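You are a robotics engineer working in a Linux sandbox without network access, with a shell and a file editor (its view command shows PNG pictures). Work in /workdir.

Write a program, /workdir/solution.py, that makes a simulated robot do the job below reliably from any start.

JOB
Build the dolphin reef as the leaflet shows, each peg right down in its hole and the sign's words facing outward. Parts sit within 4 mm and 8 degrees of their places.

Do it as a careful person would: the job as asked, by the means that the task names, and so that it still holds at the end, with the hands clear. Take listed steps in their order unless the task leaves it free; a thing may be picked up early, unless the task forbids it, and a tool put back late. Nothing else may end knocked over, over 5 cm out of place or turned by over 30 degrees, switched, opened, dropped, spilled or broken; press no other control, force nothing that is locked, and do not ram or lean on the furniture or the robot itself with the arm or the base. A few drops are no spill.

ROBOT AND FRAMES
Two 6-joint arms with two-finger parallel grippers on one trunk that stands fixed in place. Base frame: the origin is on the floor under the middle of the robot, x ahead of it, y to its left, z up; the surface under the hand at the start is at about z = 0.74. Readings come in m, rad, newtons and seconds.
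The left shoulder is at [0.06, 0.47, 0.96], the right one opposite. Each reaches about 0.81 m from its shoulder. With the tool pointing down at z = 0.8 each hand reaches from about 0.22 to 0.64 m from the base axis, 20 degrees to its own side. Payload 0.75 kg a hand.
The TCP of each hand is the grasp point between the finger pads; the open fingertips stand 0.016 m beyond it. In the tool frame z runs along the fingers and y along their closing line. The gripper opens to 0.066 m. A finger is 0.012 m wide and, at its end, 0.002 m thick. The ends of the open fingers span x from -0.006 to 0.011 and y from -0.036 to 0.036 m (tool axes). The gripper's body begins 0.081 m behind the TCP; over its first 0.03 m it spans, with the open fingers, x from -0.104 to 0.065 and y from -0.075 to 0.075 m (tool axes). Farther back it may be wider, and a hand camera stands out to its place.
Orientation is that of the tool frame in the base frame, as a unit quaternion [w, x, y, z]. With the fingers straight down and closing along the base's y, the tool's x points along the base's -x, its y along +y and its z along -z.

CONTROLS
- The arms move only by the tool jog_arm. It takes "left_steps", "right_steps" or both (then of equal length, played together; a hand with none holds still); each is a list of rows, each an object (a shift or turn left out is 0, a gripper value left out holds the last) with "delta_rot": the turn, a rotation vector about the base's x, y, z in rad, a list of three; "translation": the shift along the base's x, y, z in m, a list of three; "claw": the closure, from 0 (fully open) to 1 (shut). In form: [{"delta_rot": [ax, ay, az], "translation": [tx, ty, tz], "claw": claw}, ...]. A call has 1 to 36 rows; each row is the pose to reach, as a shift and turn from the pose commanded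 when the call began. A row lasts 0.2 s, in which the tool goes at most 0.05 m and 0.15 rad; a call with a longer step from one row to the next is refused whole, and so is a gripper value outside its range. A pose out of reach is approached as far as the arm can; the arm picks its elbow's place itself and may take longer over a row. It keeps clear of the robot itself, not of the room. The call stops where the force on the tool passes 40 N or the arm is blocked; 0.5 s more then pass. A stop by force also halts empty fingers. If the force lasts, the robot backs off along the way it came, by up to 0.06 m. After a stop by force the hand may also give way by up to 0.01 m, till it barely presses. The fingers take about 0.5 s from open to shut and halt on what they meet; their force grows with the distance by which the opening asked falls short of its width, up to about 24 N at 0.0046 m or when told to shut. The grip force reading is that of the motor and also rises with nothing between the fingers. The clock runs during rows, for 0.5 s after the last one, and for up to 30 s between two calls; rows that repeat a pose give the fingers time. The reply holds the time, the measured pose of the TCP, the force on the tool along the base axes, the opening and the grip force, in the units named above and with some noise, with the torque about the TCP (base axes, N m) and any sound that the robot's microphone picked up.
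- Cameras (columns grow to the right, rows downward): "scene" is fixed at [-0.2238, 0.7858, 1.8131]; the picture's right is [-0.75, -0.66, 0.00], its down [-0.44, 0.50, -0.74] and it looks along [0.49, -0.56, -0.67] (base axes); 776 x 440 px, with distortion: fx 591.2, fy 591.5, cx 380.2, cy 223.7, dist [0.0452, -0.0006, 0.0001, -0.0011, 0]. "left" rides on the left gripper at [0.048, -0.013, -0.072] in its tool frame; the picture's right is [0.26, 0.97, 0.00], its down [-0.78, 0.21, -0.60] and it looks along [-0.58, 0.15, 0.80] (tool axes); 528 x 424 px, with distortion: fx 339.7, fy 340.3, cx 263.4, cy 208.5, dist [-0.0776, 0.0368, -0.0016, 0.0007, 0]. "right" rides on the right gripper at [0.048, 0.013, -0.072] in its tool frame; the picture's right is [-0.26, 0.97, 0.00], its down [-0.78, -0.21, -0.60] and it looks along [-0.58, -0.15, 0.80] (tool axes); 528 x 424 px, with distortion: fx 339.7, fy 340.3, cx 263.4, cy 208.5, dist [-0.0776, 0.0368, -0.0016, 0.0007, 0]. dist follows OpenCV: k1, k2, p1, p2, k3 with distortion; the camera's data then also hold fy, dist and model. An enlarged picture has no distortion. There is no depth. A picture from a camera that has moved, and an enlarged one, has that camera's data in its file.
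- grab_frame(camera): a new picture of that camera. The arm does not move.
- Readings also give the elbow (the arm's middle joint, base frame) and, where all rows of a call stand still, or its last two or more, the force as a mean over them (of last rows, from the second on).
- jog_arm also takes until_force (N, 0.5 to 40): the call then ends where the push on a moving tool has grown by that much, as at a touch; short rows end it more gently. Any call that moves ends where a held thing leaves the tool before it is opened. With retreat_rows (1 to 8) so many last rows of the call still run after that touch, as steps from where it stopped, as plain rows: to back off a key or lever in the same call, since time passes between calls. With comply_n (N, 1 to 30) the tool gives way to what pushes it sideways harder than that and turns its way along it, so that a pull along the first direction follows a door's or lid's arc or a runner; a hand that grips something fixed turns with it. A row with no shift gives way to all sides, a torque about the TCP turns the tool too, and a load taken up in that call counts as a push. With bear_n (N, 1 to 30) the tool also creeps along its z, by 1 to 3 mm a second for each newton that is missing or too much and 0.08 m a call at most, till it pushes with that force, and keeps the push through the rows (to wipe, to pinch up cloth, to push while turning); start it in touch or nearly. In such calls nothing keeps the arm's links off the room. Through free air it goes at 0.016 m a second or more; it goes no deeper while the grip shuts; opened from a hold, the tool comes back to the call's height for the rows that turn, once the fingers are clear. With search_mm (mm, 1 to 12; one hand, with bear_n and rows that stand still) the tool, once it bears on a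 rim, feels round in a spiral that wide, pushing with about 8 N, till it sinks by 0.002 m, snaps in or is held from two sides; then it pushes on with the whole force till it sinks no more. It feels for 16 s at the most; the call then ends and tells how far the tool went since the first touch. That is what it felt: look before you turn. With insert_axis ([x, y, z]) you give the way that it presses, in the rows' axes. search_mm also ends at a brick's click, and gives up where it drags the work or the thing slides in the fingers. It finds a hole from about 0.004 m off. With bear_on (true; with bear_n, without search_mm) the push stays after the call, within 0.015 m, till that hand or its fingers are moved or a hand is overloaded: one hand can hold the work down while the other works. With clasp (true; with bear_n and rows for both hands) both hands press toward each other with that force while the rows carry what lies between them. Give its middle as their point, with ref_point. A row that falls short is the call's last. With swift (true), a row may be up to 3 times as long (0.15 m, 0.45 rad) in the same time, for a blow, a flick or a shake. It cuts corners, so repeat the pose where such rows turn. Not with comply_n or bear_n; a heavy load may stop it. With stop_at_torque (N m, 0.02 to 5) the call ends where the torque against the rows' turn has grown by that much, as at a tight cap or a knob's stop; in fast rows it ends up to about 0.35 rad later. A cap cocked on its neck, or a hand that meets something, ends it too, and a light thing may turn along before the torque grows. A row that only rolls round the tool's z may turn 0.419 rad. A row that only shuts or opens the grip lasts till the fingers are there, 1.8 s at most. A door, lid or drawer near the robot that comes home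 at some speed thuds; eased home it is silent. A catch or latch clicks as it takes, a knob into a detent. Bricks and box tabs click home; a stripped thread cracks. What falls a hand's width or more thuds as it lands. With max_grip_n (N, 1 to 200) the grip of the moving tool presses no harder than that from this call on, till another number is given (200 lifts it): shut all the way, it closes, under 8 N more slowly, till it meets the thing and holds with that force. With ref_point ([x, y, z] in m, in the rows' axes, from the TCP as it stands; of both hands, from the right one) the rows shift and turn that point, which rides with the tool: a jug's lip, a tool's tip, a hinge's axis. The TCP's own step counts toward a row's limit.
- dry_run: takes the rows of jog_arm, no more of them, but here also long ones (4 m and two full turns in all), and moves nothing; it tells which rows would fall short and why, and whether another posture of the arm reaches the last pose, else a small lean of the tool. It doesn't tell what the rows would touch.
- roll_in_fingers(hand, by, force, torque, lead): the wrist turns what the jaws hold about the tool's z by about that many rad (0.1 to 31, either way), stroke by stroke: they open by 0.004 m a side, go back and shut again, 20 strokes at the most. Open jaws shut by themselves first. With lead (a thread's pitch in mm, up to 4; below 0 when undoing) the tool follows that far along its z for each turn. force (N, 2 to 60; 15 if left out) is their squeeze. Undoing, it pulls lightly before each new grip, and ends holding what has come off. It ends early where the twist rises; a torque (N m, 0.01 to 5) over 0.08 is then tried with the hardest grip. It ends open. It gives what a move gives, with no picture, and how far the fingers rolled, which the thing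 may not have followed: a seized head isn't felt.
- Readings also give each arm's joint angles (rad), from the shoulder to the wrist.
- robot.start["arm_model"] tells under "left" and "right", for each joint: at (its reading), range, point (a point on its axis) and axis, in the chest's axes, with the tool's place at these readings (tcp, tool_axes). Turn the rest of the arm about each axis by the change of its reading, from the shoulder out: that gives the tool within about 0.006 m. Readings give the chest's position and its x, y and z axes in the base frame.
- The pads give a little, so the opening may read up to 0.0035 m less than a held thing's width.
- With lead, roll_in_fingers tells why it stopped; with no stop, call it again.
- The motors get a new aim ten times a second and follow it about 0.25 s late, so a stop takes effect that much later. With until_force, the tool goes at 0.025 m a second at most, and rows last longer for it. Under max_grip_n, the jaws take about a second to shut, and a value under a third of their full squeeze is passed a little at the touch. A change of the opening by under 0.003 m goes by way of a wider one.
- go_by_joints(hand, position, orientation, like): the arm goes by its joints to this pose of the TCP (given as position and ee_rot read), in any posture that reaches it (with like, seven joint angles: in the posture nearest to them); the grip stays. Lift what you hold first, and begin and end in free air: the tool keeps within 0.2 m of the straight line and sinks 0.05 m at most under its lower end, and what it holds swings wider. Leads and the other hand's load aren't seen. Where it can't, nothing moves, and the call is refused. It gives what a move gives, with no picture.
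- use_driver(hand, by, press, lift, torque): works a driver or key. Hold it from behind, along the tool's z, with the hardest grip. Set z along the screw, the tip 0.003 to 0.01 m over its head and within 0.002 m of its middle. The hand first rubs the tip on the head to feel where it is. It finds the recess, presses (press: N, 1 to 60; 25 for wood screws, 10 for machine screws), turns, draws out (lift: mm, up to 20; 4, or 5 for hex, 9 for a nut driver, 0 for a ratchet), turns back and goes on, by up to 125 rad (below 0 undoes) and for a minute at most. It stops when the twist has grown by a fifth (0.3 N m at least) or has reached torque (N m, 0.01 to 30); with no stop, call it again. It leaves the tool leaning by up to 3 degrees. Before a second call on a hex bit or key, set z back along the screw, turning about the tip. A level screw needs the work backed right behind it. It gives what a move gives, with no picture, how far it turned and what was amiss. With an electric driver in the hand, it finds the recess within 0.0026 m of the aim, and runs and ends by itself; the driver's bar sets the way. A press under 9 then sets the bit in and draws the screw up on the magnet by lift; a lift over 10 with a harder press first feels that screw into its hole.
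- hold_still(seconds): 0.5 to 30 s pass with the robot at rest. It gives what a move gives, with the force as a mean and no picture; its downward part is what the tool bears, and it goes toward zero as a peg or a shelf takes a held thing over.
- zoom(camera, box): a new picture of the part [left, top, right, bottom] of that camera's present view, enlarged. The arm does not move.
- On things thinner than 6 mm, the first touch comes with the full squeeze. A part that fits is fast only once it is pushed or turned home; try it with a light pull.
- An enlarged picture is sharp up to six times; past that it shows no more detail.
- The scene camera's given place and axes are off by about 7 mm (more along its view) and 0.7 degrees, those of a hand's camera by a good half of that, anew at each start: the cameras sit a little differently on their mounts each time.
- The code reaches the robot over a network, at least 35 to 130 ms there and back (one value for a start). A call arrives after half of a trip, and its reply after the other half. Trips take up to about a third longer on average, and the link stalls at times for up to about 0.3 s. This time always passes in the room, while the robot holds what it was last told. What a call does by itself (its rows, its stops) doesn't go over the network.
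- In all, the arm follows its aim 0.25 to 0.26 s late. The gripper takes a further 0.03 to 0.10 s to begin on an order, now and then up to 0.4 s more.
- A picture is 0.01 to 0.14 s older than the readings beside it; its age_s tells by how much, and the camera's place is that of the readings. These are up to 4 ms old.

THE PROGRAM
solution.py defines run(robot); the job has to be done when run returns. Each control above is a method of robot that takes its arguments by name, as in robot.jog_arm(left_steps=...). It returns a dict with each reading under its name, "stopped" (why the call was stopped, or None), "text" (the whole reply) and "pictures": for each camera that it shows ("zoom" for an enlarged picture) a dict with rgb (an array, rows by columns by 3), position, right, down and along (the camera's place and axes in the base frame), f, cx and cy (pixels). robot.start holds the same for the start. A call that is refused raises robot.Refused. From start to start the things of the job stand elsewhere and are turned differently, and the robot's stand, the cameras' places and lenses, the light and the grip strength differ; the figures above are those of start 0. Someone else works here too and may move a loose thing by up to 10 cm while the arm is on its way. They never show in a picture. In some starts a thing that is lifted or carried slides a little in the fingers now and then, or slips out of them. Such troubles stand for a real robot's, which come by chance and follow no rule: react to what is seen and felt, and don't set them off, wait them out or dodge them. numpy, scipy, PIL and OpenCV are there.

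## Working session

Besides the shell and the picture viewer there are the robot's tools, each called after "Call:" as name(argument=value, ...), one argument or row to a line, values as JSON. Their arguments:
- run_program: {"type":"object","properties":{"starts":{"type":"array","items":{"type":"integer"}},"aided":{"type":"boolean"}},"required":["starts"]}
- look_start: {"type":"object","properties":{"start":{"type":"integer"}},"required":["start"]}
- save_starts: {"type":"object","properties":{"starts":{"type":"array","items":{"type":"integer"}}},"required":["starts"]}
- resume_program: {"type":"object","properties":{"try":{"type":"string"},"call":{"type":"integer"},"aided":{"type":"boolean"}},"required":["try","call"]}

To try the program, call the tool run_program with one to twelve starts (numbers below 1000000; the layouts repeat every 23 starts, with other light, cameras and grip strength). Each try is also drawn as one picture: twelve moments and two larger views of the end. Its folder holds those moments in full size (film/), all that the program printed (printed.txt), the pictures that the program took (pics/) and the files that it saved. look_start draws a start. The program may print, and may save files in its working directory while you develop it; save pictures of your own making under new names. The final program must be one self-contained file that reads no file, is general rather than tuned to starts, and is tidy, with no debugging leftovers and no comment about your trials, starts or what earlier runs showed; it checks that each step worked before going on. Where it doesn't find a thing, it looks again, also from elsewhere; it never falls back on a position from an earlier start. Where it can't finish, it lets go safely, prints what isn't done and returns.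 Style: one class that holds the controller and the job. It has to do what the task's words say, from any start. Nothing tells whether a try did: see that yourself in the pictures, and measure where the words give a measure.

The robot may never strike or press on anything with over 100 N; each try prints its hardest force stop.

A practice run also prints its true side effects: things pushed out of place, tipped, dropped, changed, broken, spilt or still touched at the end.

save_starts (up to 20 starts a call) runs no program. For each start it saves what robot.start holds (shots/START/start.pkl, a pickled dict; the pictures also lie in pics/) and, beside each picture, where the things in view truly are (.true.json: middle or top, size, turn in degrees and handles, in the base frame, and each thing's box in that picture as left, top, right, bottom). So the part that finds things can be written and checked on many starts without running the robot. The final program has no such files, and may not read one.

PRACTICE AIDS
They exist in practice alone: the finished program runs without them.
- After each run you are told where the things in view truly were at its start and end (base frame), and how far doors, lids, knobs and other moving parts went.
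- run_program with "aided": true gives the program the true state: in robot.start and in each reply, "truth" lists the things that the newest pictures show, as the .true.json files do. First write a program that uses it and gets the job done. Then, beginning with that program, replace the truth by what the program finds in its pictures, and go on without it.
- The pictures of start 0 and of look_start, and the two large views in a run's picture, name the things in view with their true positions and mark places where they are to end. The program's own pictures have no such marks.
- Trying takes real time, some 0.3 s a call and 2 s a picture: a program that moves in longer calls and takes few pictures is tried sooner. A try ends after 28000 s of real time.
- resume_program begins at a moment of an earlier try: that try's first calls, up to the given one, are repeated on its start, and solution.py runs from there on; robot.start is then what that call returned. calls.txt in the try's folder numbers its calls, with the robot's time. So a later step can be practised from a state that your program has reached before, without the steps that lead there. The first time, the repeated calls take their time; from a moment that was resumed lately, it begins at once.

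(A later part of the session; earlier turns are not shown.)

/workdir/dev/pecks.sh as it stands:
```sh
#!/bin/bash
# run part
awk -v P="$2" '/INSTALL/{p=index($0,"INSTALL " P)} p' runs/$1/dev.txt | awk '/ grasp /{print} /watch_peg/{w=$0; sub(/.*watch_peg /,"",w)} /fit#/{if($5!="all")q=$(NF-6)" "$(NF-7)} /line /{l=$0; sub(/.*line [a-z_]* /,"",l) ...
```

```bash
cd /workdir && ls && wc -l src/*.py && cat mk && cat runs/025_start229/printed.txt && bash dev/pecks.sh 025_start229 "orange" | head -80
```

```text
__pycache__
dev
mk
mont.py
pics
py
runs
shots
solution.py
src
src_015
src_018
src_021
src_024
start0
tmp
   342 src/a_geom.py
    93 src/b_kit.py
   200 src/c_vision.py
   262 src/d_arms.py
   233 src/e_belief.py
   117 src/f_motion.py
   184 src/g_plan.py
   255 src/h_find.py
   381 src/i_job.py
     4 src/z_run.py
  2071 total
#!/bin/bash
cd /workdir; if [ -z "$1" ]; then cat src/*.py > solution.py; else cat src/[a-y]*.py dev/harness.py $(for a in "$@"; do echo dev/$a.py; done) > solution.py; fi; python3 -m py_compile solution.py; wc -l solution.py
[184] Trouble: the left arm was stopped: stopped in row 4 (left hand): the force on the tool passed its limit at 40 N (the readings are from after the stop); the commanded pose is now the measured one.
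The dolphin reef is built.
sea 7 l p3 88s | pincor 8 lr p2 104s | oracor 9 l p3 62s | oracor 0  p1 26s | showav 5 l p1 60s | medwav 15 lrl p1 153s | talwav 10 lr p1 108s | sig 0 r p1 59s | tur 4 r p1 69s | smadol 3 r p1 62s | meddol 5 r p1 54s | lardol 4 r p1 58s
real 1328 s, cpu 155 s
[142 248s] grasp left orange coral at [ 9.5 0. 34.1] z [-0.7 -0.2 -0.7] y [ 0.7 0. -0.7] open 60.15
hold [ 0.8 0.2 0.5 0. 0.1 -0.4] n 1 touch [ 0.7 0.8 -2.2 0. -0.2 0.4] end [-0.7 0.1 -4.2 -0.2 0. -0.1] [-24.1, 13.6, 6.0]
hold [ 0.8 0.2 0.4 -0.1 -0.6 -0.4] n 5 touch [-0.6 -1.6 -0.9 0.3 0.5 0.1] end [-1.5 -2. -0.9 -0.5 0.6 -0.1] [17.8, -10.0, 0.2]
hold [ 0.5 0.1 0.6 -0.2 -2.1 -0.4] n 4 touch [-0.1 -0.5 -0.7 -0.2 -0.1 -0. ] end [ 0. -0.1 -10.3 -0.1 -0.1 0.2] [6.1, -3.0, 4.2]
final [ -0.3 -0. -12.8 0.9 0.2 -0.7] hold [ 0.5 0.2 0.6 0. -3.5 -0.1]
```

```bash
cd /workdir && ./py dev/gripstat.py 025 2>&1 | tail -40; grep -n "CHECK" runs/025_start219/dev.txt | tail -14; grep -n "CHECK" runs/025_start229/dev.txt | tail -14
```

```text
large dolphin   26.40 [0.  0.9 0.5] n 3 turn>8: 0 drops 0
large dolphin   26.40 [0.1 1.  0.2] n 1 turn>8: 0 drops 0
large dolphin   27.65 [0.  1.  0.3] n 3 turn>8: 0 drops 0
large dolphin   30.17 [0. 1. 0.] n 1 turn>8: 0 drops 0
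medium dolphin  21.00 [0.  0.9 0.5] n 6 turn>8: 0 drops 0
medium dolphin  22.00 [0.  1.  0.3] n 2 turn>8: 1 drops 0
medium dolphin  24.00 [0. 1. 0.] n 1 turn>8: 0 drops 0
medium wave     18.00 [0. 1. 0.] n 5 turn>8: 0 drops 0
medium wave     18.00 [0.2 1.  0. ] n 1 turn>8: 0 drops 0
medium wave     25.00 [1. 0. 0.] n 2 turn>8: 0 drops 0
medium wave     43.80 [0.9 0.  0.3] n 1 turn>8: 0 drops 0
medium wave     45.00 [1. 0. 0.] n 3 turn>8: 0 drops 0
orange coral    12.00 [0. 1. 0.] n 7 turn>8: 0 drops 0
orange coral    40.15 [0.7 0.  0.7] n 10 turn>8: 1 drops 0
pink coral      12.00 [0. 1. 0.] n 16 turn>8: 0 drops 0
seaweed         12.00 [0. 1. 0.] n 7 turn>8: 0 drops 0
seaweed         26.00 [1. 0. 0.] n 1 turn>8: 1 drops 0
short wave      18.00 [0. 1. 0.] n 10 turn>8: 0 drops 0
short wave      18.00 [0.2 1.  0. ] n 1 turn>8: 0 drops 0
short wave      25.00 [1. 0. 0.] n 1 turn>8: 0 drops 0
short wave      45.00 [1. 0. 0.] n 2 turn>8: 0 drops 0
sign            8.00 [0. 1. 0.] n 8 turn>8: 0 drops 0
small dolphin   13.12 [0.2 0.9 0.4] n 1 turn>8: 1 drops 0
small dolphin   16.98 [0.  1.  0.3] n 4 turn>8: 1 drops 0
small dolphin   18.53 [0. 1. 0.] n 4 turn>8: 0 drops 0
tall wave       18.00 [0. 1. 0.] n 8 turn>8: 1 drops 0
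tall wave       25.00 [1. 0. 0.] n 5 turn>8: 0 drops 0
tall wave       45.00 [1. 0. 0.] n 2 turn>8: 0 drops 0
turtle          10.00 [0. 1. 0.] n 1 turn>8: 0 drops 0
turtle          33.00 [0.5 0.7 0.5] n 1 turn>8: 1 drops 0
turtle          36.00 [0. 1. 0.] n 12 turn>8: 1 drops 0
turtle          36.00 [0.2 1.  0. ] n 1 turn>8: 1 drops 0
turtle          8.00 [0. 1. 0.] n 2 turn>8: 0 drops 0
turtle          8.00 [1. 0. 0.] n 3 turn>8: 0 drops 0
867:[624 1114s] CHECK
783:[526 968s] CHECK
```

```bash
cd /workdir && sed -n 867,882p runs/025_start219/dev.txt; sed -n 783,800p runs/025_start229/dev.txt; awk '/\[142 248s\]/,/\[200 /' runs/025_start229/dev.txt | cut -c1-260 | head -120
```

```text
[624 1114s] CHECK
[625 1119s]   travel right [ 2. -3. 17.  0. 15.  0.] gap 30 0.0s
[626 1122s]   travel left [12.  4. 15. -8.  8. 13.] gap 30 0.1s
[627 1122s]   fit#532 l all 0.61 [ 0.3  0.  -0.1  0.   0.  -0. ]
[627 1122s]   fit#533 l orange coral 0.48 [-0. -0. -0.  0.  0. -0.]
[627 1122s]   fit#534 l medium wave 0.65 [-0.   0.  -0.1 -0.1  0.1  0. ]
[627 1122s]   fit#535 l tall wave 0.61 [ 0.   0.   0.1  0.   0.2 -0. ]
[627 1122s]   fit#536 l small dolphin 0.50 [ 0.   0.   0.   0.1 -0.1  0.1]
[627 1122s]   fit#537 l medium dolphin 0.61 [ 0.   0.3  0.1 -0.1 -0.1 -0.1]
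[627 1122s]   fit#538 l large dolphin 0.66 [-0.1  0.3 -0.2 -0.2 -0.2  0.1]
[628 1129s]   travel left [ 0. -3. 17.  0. 15.  0.] gap 30 0.0s
[629 1133s]   travel right [ 9.  1. 17. -4.  8. 11.] gap 30 0.1s
[631 1134s]   fit#540 r all 0.63 [-0.6  1.5 -0.3  0.1 -0.   0.2]
[631 1134s]   fit#541 r pink coral 0.58 [ 0.  -0.1 -0.3  0.   0.1 -0. ]
[631 1134s]   fit#542 r orange coral 0.54 [-0.  -0.   0.   0.  -0.   0.1]
[631 1134s]   fit#543 r medium wave 0.60 [ 0.  0.  0.  0.  0. -0.]
[526 968s] CHECK
[528 974s]   travel right [ 2. -3. 17.  0. 15.  0.] gap 30 0.0s
[529 976s]   travel left [ 14.   6.  14. -14.  13. -14.] gap 30 0.1s
[530 976s]   fit#484 l all 0.59 [ 0.2 -0.6 -0.7 -0.1  0.  -0. ]
[530 976s]   fit#485 l orange coral 0.55 [-0.   0.  -0.2 -0.  -0.  -0. ]
[530 976s]   fit#486 l short wave 0.60 [-0.   0.  -0.   0.1  0.  -0.1]
[530 976s]   fit#487 l medium wave 0.64 [-0.1  0.   0.2  0.1  0.2 -0.1]
[530 976s]   fit#488 l tall wave 0.69 [ 0.1 -0.  -0.1  0.1  0.1  0. ]
[530 976s]   fit#489 l sign 0.32 [-0.  0.  0. -0. -0.  0.]
[530 976s]   fit#490 l turtle 0.31 [-0.   0.  -0.  -0.1  0.  -0. ]
[530 976s]   fit#491 l small dolphin 0.53 [-0.   0.   0.1 -0.  -0.   0. ]
[530 976s]   fit#492 l medium dolphin 0.69 [-0.1  0.  -0.1 -0.  -0.2  0. ]
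[530 976s]   fit#493 l large dolphin 0.63 [-0.1  0.2  0.2 -0.1 -0.1 -0.1]
[533 987s]   travel left [ 0. -3. 17.  0. 15.  0.] gap 30 0.1s
[534 990s]   travel right [ 9.  2. 15. -2.  9.  4.] gap 30 0.1s
[536 992s]   fit#495 r all 0.57 [ 0.4  0.8 -0.1  0.1 -0.   0. ]
[536 992s]   fit#496 r seaweed 0.46 [ 0.   0.  -0.1  0.   0.  -0. ]
[536 992s]   fit#497 r orange coral 0.42 [ 0.  -0.  -0.2 -0.  -0.1  0.1]
[142 248s]   fit#115 r all 0.27 [0. 0. 0. 0. 0. 0.]
[142 248s]   fit#116 l pink coral 0.55 [-0.   0.1  0.  -0.2  0.2 -0.1]
[142 248s]  SEATED [  0.2   0.1 -12.8  -0.1  -0.1  -0. ]
[142 248s] INSTALL orange coral
[142 248s]  plan_pick 8.82 left 0.6s
[142 248s]  grasp left orange coral at [ 9.5  0.  34.1] z [-0.7 -0.2 -0.7] y [ 0.7  0.  -0.7] open 60.15
[145 258s]   travel left [  6.   8.  12.  -5.  16. -24.] gap 30 0.1s
[146 258s]   fit#118 l all 0.85 [ 0.4  1.3 -1.   0.   0.1  0.1]
[146 258s]   fit#119 l orange coral 0.63 [-0.  -0.  -0.1 -0.2  0.1  0.1]
[146 258s]   agree orange coral 0.61
[149 262s]   fit#121 l all 0.85 [ 0.1  0.9  1.1 -0.1 -0.1  0.1]
[149 262s]   fit#122 l orange coral 0.61 [ 0. -0.  0. -0.  0. -0.]
[149 262s]   agree orange coral 0.63
[150 263s]   closed 38.50 of 40.15 [ 0.9  0.   0.1 -0.  -0.   0. ]
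[153 266s]   fit#124 l all 0.86 [-0.1  0.5  0.2 -0.  -0.   0. ]
[153 266s]   fit#125 l orange coral 0.54 [-0.  -0.1  0.2 -0.2  0.1 -0.3]
[153 266s]   fit#126 l orange coral 0.55 [-0.  -0.1  0.2 -0.2  0.  -0.3]
[154 266s]   fit#127 s all 0.64 [-0.   9.1 18.6  0.  -0.4 -0.4]
[154 266s]   fit#128 l coral board 0.85 [-0.2 -0.1  0.   0.  -0.   0. ]
[154 266s]   fit#129 l coral board 0.85 [0. 0. 0. 0. 0. 0.]
[154 266s]   fit#130 s coral board 0.85 [0. 0. 0. 0. 0. 0.]
[154 266s] HANG orange coral False 0.64 0.85 0.85 0.85
[157 281s]   travel left [ 6. 11.  6.  6.  9.  4.] gap 20 0.3s
[158 284s]   travel right [  5.   8.  13.  11.   6. -12.] gap 30 0.0s
[160 286s]   fit#132 r all 0.68 [ 0.1 -0.3  0.4 -0.1 -0.1  0.1]
[161 286s]   fit#134 l all 0.91 [ 3.  -0.7  3.6 -0.2 -0.4 -0. ]
[161 286s]   fit#135 l orange coral 0.58 [-0.  -0.1  0.  -0.1  0.  -0. ]
[161 286s]   hold [ 0.9  0.1  0.2 -0.2  0.  -0.5] 38.50
[162 288s]    move_peg 7.00 [-1.  -0.   6.1 -0.2  0.  -0.1] [11.2, -8.0, -1.5]
[163 288s]   fit#136 r all 0.71 [-0.1 -0.3 -0.1 -0.   0.1 -0. ]
[164 288s]   fit#138 l all 0.86 [ 0.2  0.1 -0.2 -0.   0.   0. ]
[164 288s]   agree base 0.76
[164 288s]   agree base 0.84
[164 288s]   fit#139 r orange coral 0.53 [ 0.3  0.2  0.2 -0.1 -0.2  0.1]
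[164 288s]   fit#140 r orange coral 0.53 [ 0.3  0.2  0.2 -0.1 -0.2  0.1]
[164 288s]    watch_peg [-0.5  0.3  6.5 -0.3 -0.2  0. ] hold [ 0.8  0.2  0.5  0.   0.1 -0.4]
[164 288s]    line_up [-0.5  0.3  6.5 -0.3 -0.2  0. ]
[165 290s]     line jog_ [ 0.7  0.8 -2.2  0.  -0.2  0.4] lag [-0.6 20.9 -7.3 -6.7  8.2  6.9]
[166 292s]    move_peg -10.00 [-0.7  0.1 -4.2 -0.2  0.  -0.1] [-24.1, 13.6, 6.0]
[167 292s]   fit#141 r all 0.68 [ 0.  -0.1  0.  -0.   0.  -0. ]
[168 292s]   fit#143 l all 0.88 [ 0.4 -0.8 -0.1 -0.  -0.  -0. ]
[168 292s]   agree base 0.74
[168 292s]   agree base 0.84
[168 292s]   fit#144 r orange coral 0.56 [-0.2  0.   0.1  0.1  0.1  0.1]
[168 292s]    watch_peg [-0.3 -0.3 -4.  -0.1  0.1 -0. ] hold [ 0.9  0.2  0.4 -0.1  0.  -0.2]
[169 294s]    move_peg 7.00 [ 0.6  2.1  1.7  0.6 -0.2 -0. ] [24.3, -15.2, -2.8]
[170 294s]   fit#145 r all 0.69 [-0.  -0.1  0.  -0.   0.   0. ]
[171 294s]   fit#147 l all 0.85 [ 0.1  0.6  1.4  0.  -0.1 -0. ]
[171 294s]   agree base 0.75
[171 294s]   agree base 0.86
[171 294s]   fit#148 r orange coral 0.54 [ 0.   0.4  0.   0.4 -0.1 -0.5]
[171 294s]   fit#149 r orange coral 0.54 [ 0.   0.4  0.   0.4 -0.1 -0.5]
[171 294s]    watch_peg [ 0.5  3.4  0.7  1.  -0.3 -0.5] hold [ 0.8  0.2  0.4 -0.1 -0.6 -0.4]
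[172 297s]    move_peg 7.00 [ 0.5  1.7  4.3  0.4 -0.   0.1] [-16.6, 9.4, -2.3]
[172 297s]    line_up [ 0.5  1.7  4.3  0.4 -0.   0.1]
[173 298s]     line jog_ [ 0.2 -2.   2.1 -0.5 -0.2  0.1] lag [ 3.5 21.9 -5.  -1.1  1.4 -0.5]
[174 299s]     line jog_ [-1.6  0.3  1.4 -0.1  0.1 -0.2] lag [ 2.4 18.8 -2.1 -2.6  5.4  2.5]
[175 300s]     line jog_ [ 0.8  0.5  0.8  0.2 -0.  -0.1] lag [-1.5 20.8 -6.2 -9.1  1.7  4.7]
[176 301s]     line jog_ [-0.5 -2.   0.  -0.2 -0.1 -0. ] lag [  3.6   6.5  21.9   2.3 -12.8  -5.2]
[177 302s]     line jog_ [-0.6 -1.6 -0.9  0.3  0.5  0.1] lag [  1.3   4.8  17.3 -11.7   1.8   6.1]
[178 304s]    move_peg -10.00 [-1.5 -2.  -0.9 -0.5  0.6 -0.1] [17.8, -10.0, 0.2]
[179 306s]    move_peg 7.00 [ 0.1 -0.6  5.  -0.  -0.  -0.1] [21.8, -12.2, -1.5]
[180 306s]   fit#150 r all 0.73 [ 0.2  0.2  0.3  0.  -0.1  0. ]
[181 306s]   fit#152 l all 0.90 [ 0.2 -0.1  0.3 -0.1 -0.   0.1]
[181 306s]   agree base 0.75
[181 306s]   agree base 0.86
[181 306s]   fit#153 r orange coral 0.54 [ 0.  -0.3  0.2 -0.5  0.1  0.3]
[181 306s]   fit#154 r orange coral 0.54 [ 0.  -0.3  0.2 -0.5  0.1  0.3]
[181 306s]    watch_peg [ 0.3 -1.3  5.3 -0.6 -0.   0.1] hold [ 0.9  0.2  0.4 -0.2 -0.1 -0.4]
[181 306s]    line_up [ 0.3 -1.3  5.3 -0.6 -0.   0.1]
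[182 308s]     line jog_ [-0.6  0.1  0.1 -0.1  0.1  0. ] lag [  4.7   9.2  20.2  -4.9 -10.3   4. ]
[183 309s]     line jog_ [ 0.8 -0.5 -1.5 -0.3 -0.2  0.2] lag [-2.3 10.9 14.5 -2.5 -6.   1.7]
[184 310s] FAILED next_part Trouble('the left arm was stopped: stopped in row 4 (left hand): the force on the tool passed its limit at 40 N (the readings are from after the stop); the commanded pose is now the measured one') ['f', 'next_part', 'install', 'inst
[184 310s] RECOVER orange coral
[189 316s]   fit#156 l all 0.83 [ 2.7  1.7  3.   0.5 -0.5 -0. ]
[189 316s]   fit#157 l orange coral 0.65 [-0.1  1.4 -0.1  1.9  0.1 -1.5]
[189 316s]   hold [ 0.8  0.2  0.2 -0.4 -2.4 -0.4] 38.50
[189 316s] INSTALL orange coral
[190 322s]   travel right [ 2. -3. 17.  0. 15.  0.] gap 30 0.0s
[191 323s]   travel left [ 6. 11.  6.  6.  8.  4.] gap 28 0.1s
[192 328s]   travel right [ 4.  8. 12. 12.  8. -9.] gap 30 0.1s
[193 328s]   fit#159 r all 0.69 [-0.2 -0.4  0.6 -0.1 -0.1  0.1]
[194 328s]   fit#161 l all 0.89 [-2.2 -1.9 -3.  -0.   0.3 -0.1]
[194 328s]   fit#162 l orange coral 0.58 [ 0.1  0.1  0.   0.1 -0.1  0.1]
[194 328s]   hold [ 0.8  0.2  0.3 -0.3 -2.5 -0.3] 38.50
[195 331s]    move_peg 7.00 [ 1.2  0.1  4.5  0.2 -0.3  0.2] [-17.8, 10.4, -2.6]
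[196 331s]   fit#163 r all 0.75 [ 0.  -0.1  0.1 -0.  -0.   0. ]
[197 331s]   fit#165 l all 0.75 [-1.  -1.  -2.4  0.2  0.1 -0. ]
[197 331s]   agree base 0.77
[197 331s]   agree base 0.80
[197 331s]   fit#166 r orange coral 0.53 [ 0.5  0.3 -0.  -0.6 -0.1  0.2]
[197 331s]   fit#167 r orange coral 0.53 [ 0.6  0.3 -0.  -0.6 -0.1  0.2]
[197 331s]    watch_peg [ 1.  -1.   6.  -0.2 -0.2  0.3] hold [ 0.5  0.1  0.6 -0.2 -2.1 -0.4]
[197 331s]    line_up [ 1.  -1.   6.  -0.2 -0.2  0.3]
[198 333s]     line jog_ [-0.2 -0.8  0.7 -0.3 -0.1 -0. ] lag [ 5.1 13.6 13.3  0.6 -7.4 -1.5]
[199 334s]     line jog_ [-0.1 -0.5 -0.7 -0.2 -0.1 -0. ] lag [-1.1 11.6 13.3  0.9  0.9  0.5]
[200 336s]    move_peg -10.00 [  0.   -0.1 -10.3  -0.1  -0.1   0.2] [6.1, -3.0, 4.2]
```

```bash
cd /workdir && cat src/i_job.py src/z_run.py
```

```text
    # ------------------------------------------------------------ handling

    def home_in(self, hand, goal, stride=0.008):
        """Glides to a pose, and again while the readings show the tool off it."""
        for _ in range(3):
            self.glide(hand, goal, stride)
            if norm((self.place(hand) - goal)[:3, 3]) < 1.8 * MM:
                break

    def confirm(self, hand, part, expected):
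        """Fits a part to the hand's own picture, and makes sure that it is still where it was expected."""
        view = self.watch(hand, part)
        if self.fit([view], [part]) < SURE_FIT and self.parent[part] in HANDS:
            self.track(self.parent[part], [view], 2, 6)
        moved = norm(apply(self.place(part), self.corners[part]) - apply(expected, self.corners[part])).max()
        if self.agreement(view, part, whole=False) < POOR_FIT or moved > 0.025:
            if not self.parent[part]:
                self.forget(part)
            raise Trouble(f"the {part} is not where it was expected")

    def grasp(self, hand, part, grip):
        """Closes in on a part under the eye of the hand's camera, and shuts the fingers on it."""
        expected, self.grip[hand] = self.place(part), grip
        self.set_opening(hand, grip.opening)
        self.travel(hand, self.joints_for(hand, expected @ grip.pose @ shift(0, 0, -STANDOFF)))
        self.confirm(hand, part, expected)
        self.glide(hand, self.place(part) @ grip.pose @ shift(0, 0, -0.045), relax=False)
        self.home_in(hand, self.place(part) @ grip.pose)
        self.confirm(hand, part, expected)
        if norm((self.place(part) @ grip.pose - self.place(hand))[:3, 3]) > 2.2 * MM:
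            self.home_in(hand, self.place(part) @ grip.pose)
        self.set_opening(hand, 0)
        if abs(self.opening[hand] + MM - grip.width) > 3 * MM + 0.1 * grip.width:
            raise Trouble(f"the {hand} hand has no good hold of the {part}")
        tips = shift(*FINGERTIP)
        miss = to_twist(inv(self.place(part) @ grip.pose @ tips) @ self.place(hand) @ tips) * (1, 0, 1, 0, 1, 0)
        self.put(part, hand, tips @ inv(grip.hold @ tips @ from_twist(miss)), 0.2, 0.3)

    def let_go(self, hand):
        """Opens the fingers and draws the hand back along them, as far as there is room."""
        self.set_opening(hand, max(self.grip[hand].opening, self.opening[hand]))
        way = self.place(hand) @ shift(0, 0, -np.linspace(0, STANDOFF, 14))
        q = self.joints_for(hand, way)
        steps = np.cumprod(joint_room(q) > -0.06).sum()
        if steps > 1:
            self.glide(hand, way[steps - 1])

    def track(self, hand, views, mm, degrees):
        """Fits the held part, which may have slid and turned so much, or far more; tells whether it is made out."""
        part, prior, best = self.held(hand), self.belief(), None
        if self.opening[hand] < 2 * MM:
            raise Trouble(f"the {part} has slipped out of the {hand} hand")
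        hold = inv(self.local[part]) @ shift(*FINGERTIP)
        by_faces = part not in ROUND_PARTS and abs(hold[1, 1]) > 0.9
        if by_faces:
            squaring = rot(np.cross(hold[:3, 1], (0, np.sign(hold[1, 1]), 0)))
            hold = pose(squaring @ hold[:3, :3], hold[:3, 3] * (1, 0, 1))
        for pivot in (None, 0, -20, 20, -40, 40, -65, 65):
            tips = hold @ pose(ry((pivot or 0) * DEG))
            slide, swing = (mm, degrees) if pivot is None else (5, 10)
            across, tilt = (0.2, 0.8) if by_faces else (slide / 2, swing / 2)
            self.believe(prior)
            self.put(part, hand, shift(*FINGERTIP) @ inv(tips), 0, 0)
            self.loosen(part, (slide, across, slide), (tilt, swing, tilt), tips)
            quality = self.fit(views, [part]) - (0 if pivot is None else 0.15 if pivot else 0.04)
            if best is None or quality > best[0]:
                best = quality, self.belief()
            if best[0] > (SURE_FIT if pivot is None else 0.3):
                break
        self.believe(best[1])
        return best[0] > POOR_FIT

    def check_hold(self, hand, mm, degrees):
        self.track(hand, [self.watch(hand)], mm, degrees)

    def carry(self, hand, T):
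        self.travel(hand, self.joints_for(hand, T @ inv(self.local[self.held(hand)])))

    def nudge(self, part):
        """Pushes a loose part with the shut fingertips."""
        hand, expected = self.free_hand(self.middle(part)), self.place(part)
        (above, start, _, end, away), after = self.plan_nudge(hand, part)
        self.travel(hand, self.joints_for(hand, expected @ above))
        self.confirm(hand, part, expected)
        self.set_opening(hand, 0)
        self.home_in(hand, self.place(part) @ start)
        self.glide(hand, self.place(part) @ end, 0.004, relax=False)
        self.glide(hand, self.place(part) @ away)
        self.put(part, None, after, 4, 5)

    def hangs_on(self, part, on, local, before, views):
        """Whether what a part stood in fits the views better hanging on its peg than where it was before."""
        prior, names = self.belief(), [name for name in self.things() if on in (name, self.parent[name])]
        self.fit([before], [name for name in self.things() if name != part], 0.3)
        settled = self.belief()
        self.loosen(on, (2, 2, 0), (0, 0, 1.5))
        standing = self.fit(views, names)
        self.believe(settled)
        self.put(on, None, self.place(part) @ inv(local), 0, 0)
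        self.loosen(on, (1, 1, 3), 4, local)
        hanging = max(self.fit(order, names, 1) for order in (views, views[::-1]))
        self.believe(prior)
        return hanging > standing + 0.2

    def lift(self, hand, part, grip):
        """Grasps a part and lifts it; where its peg sticks and takes the board along, sets both back and lets go."""
        on, local = self.parent[part], self.local[part]
        self.grasp(hand, part, grip)
        start, before = self.place(hand), on and self.look("scene", self.middle(on), 0.3)
        self.glide(hand, shift(0, 0, 0.033) @ start, 0.005)
        view = self.watch(hand)
        self.track(hand, [view], 2, 6)
        if on and self.hangs_on(part, on, local, before, [view, self.look("scene", self.middle(on), 0.3)]):
            self.glide(hand, start, 0.003)
            self.put(part, on, local, (0.5, 0.5, 1), 1.5)
            self.loosen(on, (4, 4, 0), (0, 0, 3))
            self.let_go(hand)
            raise Trouble(f"the {part} sticks in the {on}")

    def pick(self, part, careful):
        """Takes a part up from where it is; gives the hand that holds it, or None where no hand can take it."""
        if careful or not self.parent[part]:
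            self.inspect(part)
        _, hand, grip = self.plan_pick(part)
        if hand:
            self.tried_grips[part].append(grip.hold)
            self.lift(hand, part, grip)
        return hand

    def make_room(self, part):
        """Lays aside what keeps the hands from a part, or else pushes the part round a little."""
        if (other := self.blocker(part)) and (hand := self.pick(other, careful=True)):
            self.lay_down(hand)
        elif not self.parent[part]:
            self.nudge(part)

    def hand_over(self, giver, part, meeting, grip):
        """Holds a part out at the meeting pose for the other hand to take."""
        self.carry(giver, meeting)
        self.check_hold(giver, 0.5, 1.5)
        self.grasp(OTHER[giver], part, grip)
        self.let_go(giver)
        self.check_hold(OTHER[giver], 2, 4)

    def lay_down(self, hand):
        """Leaves the hand's part at rest on the table."""
        part, T = self.held(hand), self.plan_laying(hand)
        self.carry(hand, shift(0, 0, 0.035) @ T)
        self.glide(hand, T @ inv(self.local[part]), 0.005)
        self.attach(part, None)
        self.loosen(part, 3, 5)
        self.let_go(hand)

    def empty_hands(self, keep=None):
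        for hand in HANDS:
            if self.held(hand) not in (None, keep):
                self.lay_down(hand)

    # ------------------------------------------------------------ pegging

    def peg_error(self, part):
        """The twist from the mouth of a part's hole to the tip of its peg."""
        return to_twist(inv(self.seat(part)) @ self.place(part) @ PEG_TIP)

    def move_peg(self, hand, part, height, stride, relax=True):
        """Glides the peg's tip to a height over the mouth of its hole."""
        self.glide(hand, self.seat(part) @ shift(0, 0, height + PEG_LENGTH) @ inv(self.local[part]), stride, relax)

    def post_observer(self, hand, part, across):
        """Sets the other hand's camera where it sees the peg and its hole, across one camera's line of sight."""
        seat, observer = self.seat(part), OTHER[hand]
        line = unit((seat - self.place(f"{across} camera"))[:3, 3] * (1, 1, 0))
        goal = self.viewpoint(observer, apply(seat, block((-15, 15), (-8, 8), (2, 40)) * MM), part, 0.2,
                              lambda sight: 2 * np.abs(sight @ line) + 3 * np.abs(sight[..., 2] + 0.45))
        if goal is not None:
            self.travel(observer, goal)
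        self.open_wide(observer)
        self.watch(observer, part)

    def peg_views(self, hand, part):
        """Both hands' pictures of a part at its hole; a wave that bears the hole may have rocked in its own."""
        on = LEAFLET[part][0]
        self.loosen(on, 0, 0.6 * (on in LEAFLET))
        views = [self.watch(OTHER[hand], part, apply(self.seat(part), 0.03 * UP), 0.13), self.watch(hand, part)]
        if on in LEAFLET and max(self.agreement(view, on, whole=False) for view in views) < GOOD_FIT:
            self.loosen(on, 0, 1)
            self.fit(views, [on])
        return views

    def watch_peg(self, hand, part):
        """Fits the held part and what it goes into to both hands' pictures."""
        views, on = self.peg_views(hand, part), LEAFLET[part][0]
        if max(self.agreement(view, on, whole=False) for view in views) < POOR_FIT:
            self.forget(on)
            raise Trouble(f"the {on} is not where it was expected")
        if not self.track(hand, views, 1, 2):
            raise Trouble(f"the {part} cannot be made out in the {hand} hand")
        if part == "sign" and self.read_sign(views[0]):
            raise Trouble("the sign's words face inward")
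        q = self.joints_for(hand, self.seat(part) @ inv(self.local[part]))
        if joint_room(q) < -0.06 or self.clearance(hand, q[None], ignore=(part,), alone=True) < -6 * MM:
            raise Trouble(f"the {part} cannot be pushed home as it is held")

    def line_up(self, hand, part, offset):
        """Steers the peg's tip over its hole, mostly by the light joints, and lets the arm's weight bring it down."""
        way = np.zeros(6)
        for _ in range(16):
            q, error = self.joints[hand], self.peg_error(part) - np.r_[offset, np.zeros(4)]
            J = adjoint(inv(self.local[part] @ PEG_TIP)) @ joint_twists(hand, q)
            sinking = J[:, 1] / J[2, 1]
            if error[2] < 0:
                return
            if error[2] < 2.5 * MM and norm((error - error[2] * sinking)[:2]) < 0.45 * MM and way[1] > 0.5:
                self.read(self.robot.hold_still(seconds=float(1 + 2 * error[2] / MM)))
                if self.peg_error(part)[2] > error[2] - 0.3 * MM:
                    return
                continue
            weights = np.array([1, 1, 0.5, 0.02, 0.02, 0.03])
            A, miss = J * weights[:, None], weights * (min(error[2] - 0.2 * MM, 2 * MM) * sinking - error)
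            step = 0.8 * np.linalg.solve(A.T @ A + np.diag(np.square([0.03, 0.05, 0.08, 0.01, 0.01, 0.01])), A.T @ miss)
            step[1] = max(step[1], 0)
            new = np.where(np.abs(step) * norm(A.T) > 0.15 * MM, np.sign(step), way)
            lead = friction_lead(hand, q, new) - friction_lead(hand, q, way)
            self.send(hand, [tool_pose(hand, solve_arm(hand, self.aim[hand]) + step + lead)] * 2)
            way = new

    def push_home(self, hand, part):
        """Pushes the peg in, with a look where it may only have turned in the fingers; tells whether it is seated."""
        self.move_peg(hand, part, -10 * MM, 0.003, relax=False)
        if -8 * MM < self.peg_error(part)[2] < -4 * MM:
            self.loosen(hand, 1.5, 0.4)
            self.watch_peg(hand, part)
            self.loosen(hand, 1, 0.3)
        if self.peg_error(part)[2] > -4 * MM:
            return False
        self.move_peg(hand, part, -PEG_LENGTH - 5 * MM, 0.003, relax=False)
        self.loosen(hand, 1.5, 0.4)
        self.watch_peg(hand, part)
        return self.is_seated(part, 2.5 * MM)

    def insert(self, hand, part, seat):
        """Finds the hole with the peg, pushes the part right down and lets go of it."""
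        self.carry(hand, shift(0, 0, 0.035) @ seat)
        self.post_observer(hand, part, across=hand)
        self.check_hold(hand, 0.5, 1.5)
        for attempt in range(9):
            self.move_peg(hand, part, 7 * MM, 0.005)
            if attempt in (3, 6):
                self.post_observer(hand, part, across=OTHER[hand])
            self.watch_peg(hand, part)
            if norm((self.peg_error(part) - (0, 0, 7 * MM, 0, 0, 0)) * (1, 1, 0.7, 0.08, 0.08, 0.08)) > 2.5 * MM:
                self.move_peg(hand, part, 7 * MM, 0.005)
            self.line_up(hand, part, 0.5 * MM * np.sqrt(max(attempt - 1, 0)) * rz(2.4 * attempt)[:2, 0])
            if self.push_home(hand, part):
                self.follow(hand, [self.joints_for(hand, self.place(part) @ inv(self.local[part]))])
                self.attach(part, LEAFLET[part][0])
                self.let_go(hand)
                return
        raise Trouble(f"the peg of the {part} does not go into its hole")

    def is_seated(self, part, gap=1.3 * MM):
        error = to_twist(inv(self.seat(part)) @ self.place(part))
        return norm(error[:2]) < 2.5 * MM and abs(error[2]) < gap and norm(error[3:]) < 6 * DEG

    def open_wide(self, hand):
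        if self.opening[hand] < WIDE_OPEN - 4 * MM and self.clearance(hand, self.joints[hand][None], WIDE_OPEN) > 0.01:
            self.set_opening(hand, WIDE_OPEN)

    # ------------------------------------------------------------ the job

    def install(self, part, careful):
        """Takes a part to its hole, from hand to hand where need be, and checks that it stands there."""
        hand = self.parent[part] if self.parent[part] in HANDS else self.pick(part, careful)
        if hand is None:
            self.make_room(part)
            raise Trouble(f"no hand could take the {part} as it was")
        for _ in range(6):
            target, grip = self.plan_next(hand, part)
            if grip is None:
                break
            self.hand_over(hand, part, target, grip)
            hand = OTHER[hand]
        else:
            raise Trouble(f"no hand gets a useful hold of the {part}")
        self.insert(hand, part, target)
        self.loosen(part, (0.5, 0.5, 1), 1.5)
        if self.fit(self.peg_views(hand, part), [part]) < POOR_FIT or not self.is_seated(part):
            raise Trouble(f"the {part} is not right down in its hole")

    def recover(self, keep):
        """After a trouble: sees what the hands still hold, gets them clear, and empties them of all but one part."""
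        self.read(self.robot.hold_still(seconds=1.5))
        for hand in sorted(HANDS, key=lambda hand: bool(self.held(hand))):
            if self.held(hand) and self.opening[hand] < 2 * MM:
                self.forget(self.held(hand))
            if self.clearance(hand, self.joints[hand][None]) < 0.01:
                if self.held(hand) or hand not in self.grip:
                    self.glide(hand, shift(0, 0, 0.025) @ self.place(hand), 0.005)
                else:
                    self.let_go(hand)
            self.take_up_command(hand)
            if self.held(hand):
                self.check_hold(hand, 2, 6)
        self.empty_hands(keep)

    def attempt(self, step, *arguments):
        """Runs a step; tells whether it worked, and prints why not."""
        try:
            step(*arguments)
        except (Trouble, self.robot.Refused) as trouble:
            print(f"Trouble: {trouble}.")
            return False
        return True

    def prepare(self):
        """Finds the base, the boards and the parts."""
        for hand in HANDS:
            self.take_up_command(hand)
        self.travel("left", REST["left"])
        self.search("base")
        self.bench = self.place("base")

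    def take_stock(self):
        """Makes sure that the parts that were put in are still taken to stand in their holes."""
        if out := [part for part in self.done if part not in self.local or not self.is_seated(part)]:
            self.done = [part for part in self.done if part not in out]
            raise Trouble(f"not in its hole any more: {', '.join(out)}")

    def next_part(self, part, careful):
        """Puts a part in, unless it is in already; a careful try takes nothing about it on trust."""
        self.empty_hands(keep=part)
        self.search(part, *self.done, "base")
        self.take_stock()
        if careful and self.parent[part] == LEAFLET[part][0]:
            self.inspect(part)
        if self.parent[part] in HANDS or not self.is_seated(part):
            self.install(part, careful)
        self.done.append(part)

    def check_reef(self):
        """Looks the reef over with both hands; a part that does not stand in its hole counts as not done."""
        doubtful = set()
        for hand in HANDS:
            goal = self.viewpoint(hand, np.array([self.middle(part) for part in self.done]) + 0.08 * UP, None, 0.3,
                                  lambda sight: 3 * np.abs(sight[..., 2] + 0.5) - sight[..., 0])
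            if goal is not None:
                self.travel(hand, goal)
                self.open_wide(hand)
                view = self.watch(hand)
                for trace in self.traces([view], self.done):
                    if trace.share > 0.5:
                        self.loosen(trace.name, (0.2, 0.2, 0.7), 0.5)
                        if self.fit([view], [trace.name]) < POOR_FIT or not self.is_seated(trace.name):
                            doubtful.add(trace.name)
        for part in doubtful:
            self.inspect(part)
        self.take_stock()

    def withdraw(self):
        for hand in HANDS:
            self.travel(hand, REST[hand])

    def build(self):
        """Puts the parts in, in the leaflet's order, trying each several times."""
        tries = dict.fromkeys(LEAFLET, 0)
        going = any(self.attempt(self.prepare) for _ in range(2))
        while going and len(self.done) < len(LEAFLET):
            part = next(part for part in LEAFLET if part not in self.done)
            if not self.attempt(self.next_part, part, tries[part] > 0):
                self.attempt(self.recover, part if tries[part] % 3 < 2 else None)
            elif len(self.done) == len(LEAFLET):
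                self.attempt(self.check_reef)
            tries[part] += 1
            going = tries[part] < 9 or part in self.done
        self.attempt(self.empty_hands)
        if self.done and not going:
            self.attempt(self.check_reef)
        self.attempt(self.withdraw)
        left_over = [part for part in LEAFLET if part not in self.done]
        print(f"Not done: {', '.join(left_over)}." if left_over else "The dolphin reef is built.")


def run(robot):
    ReefBuilder(robot).build()
```

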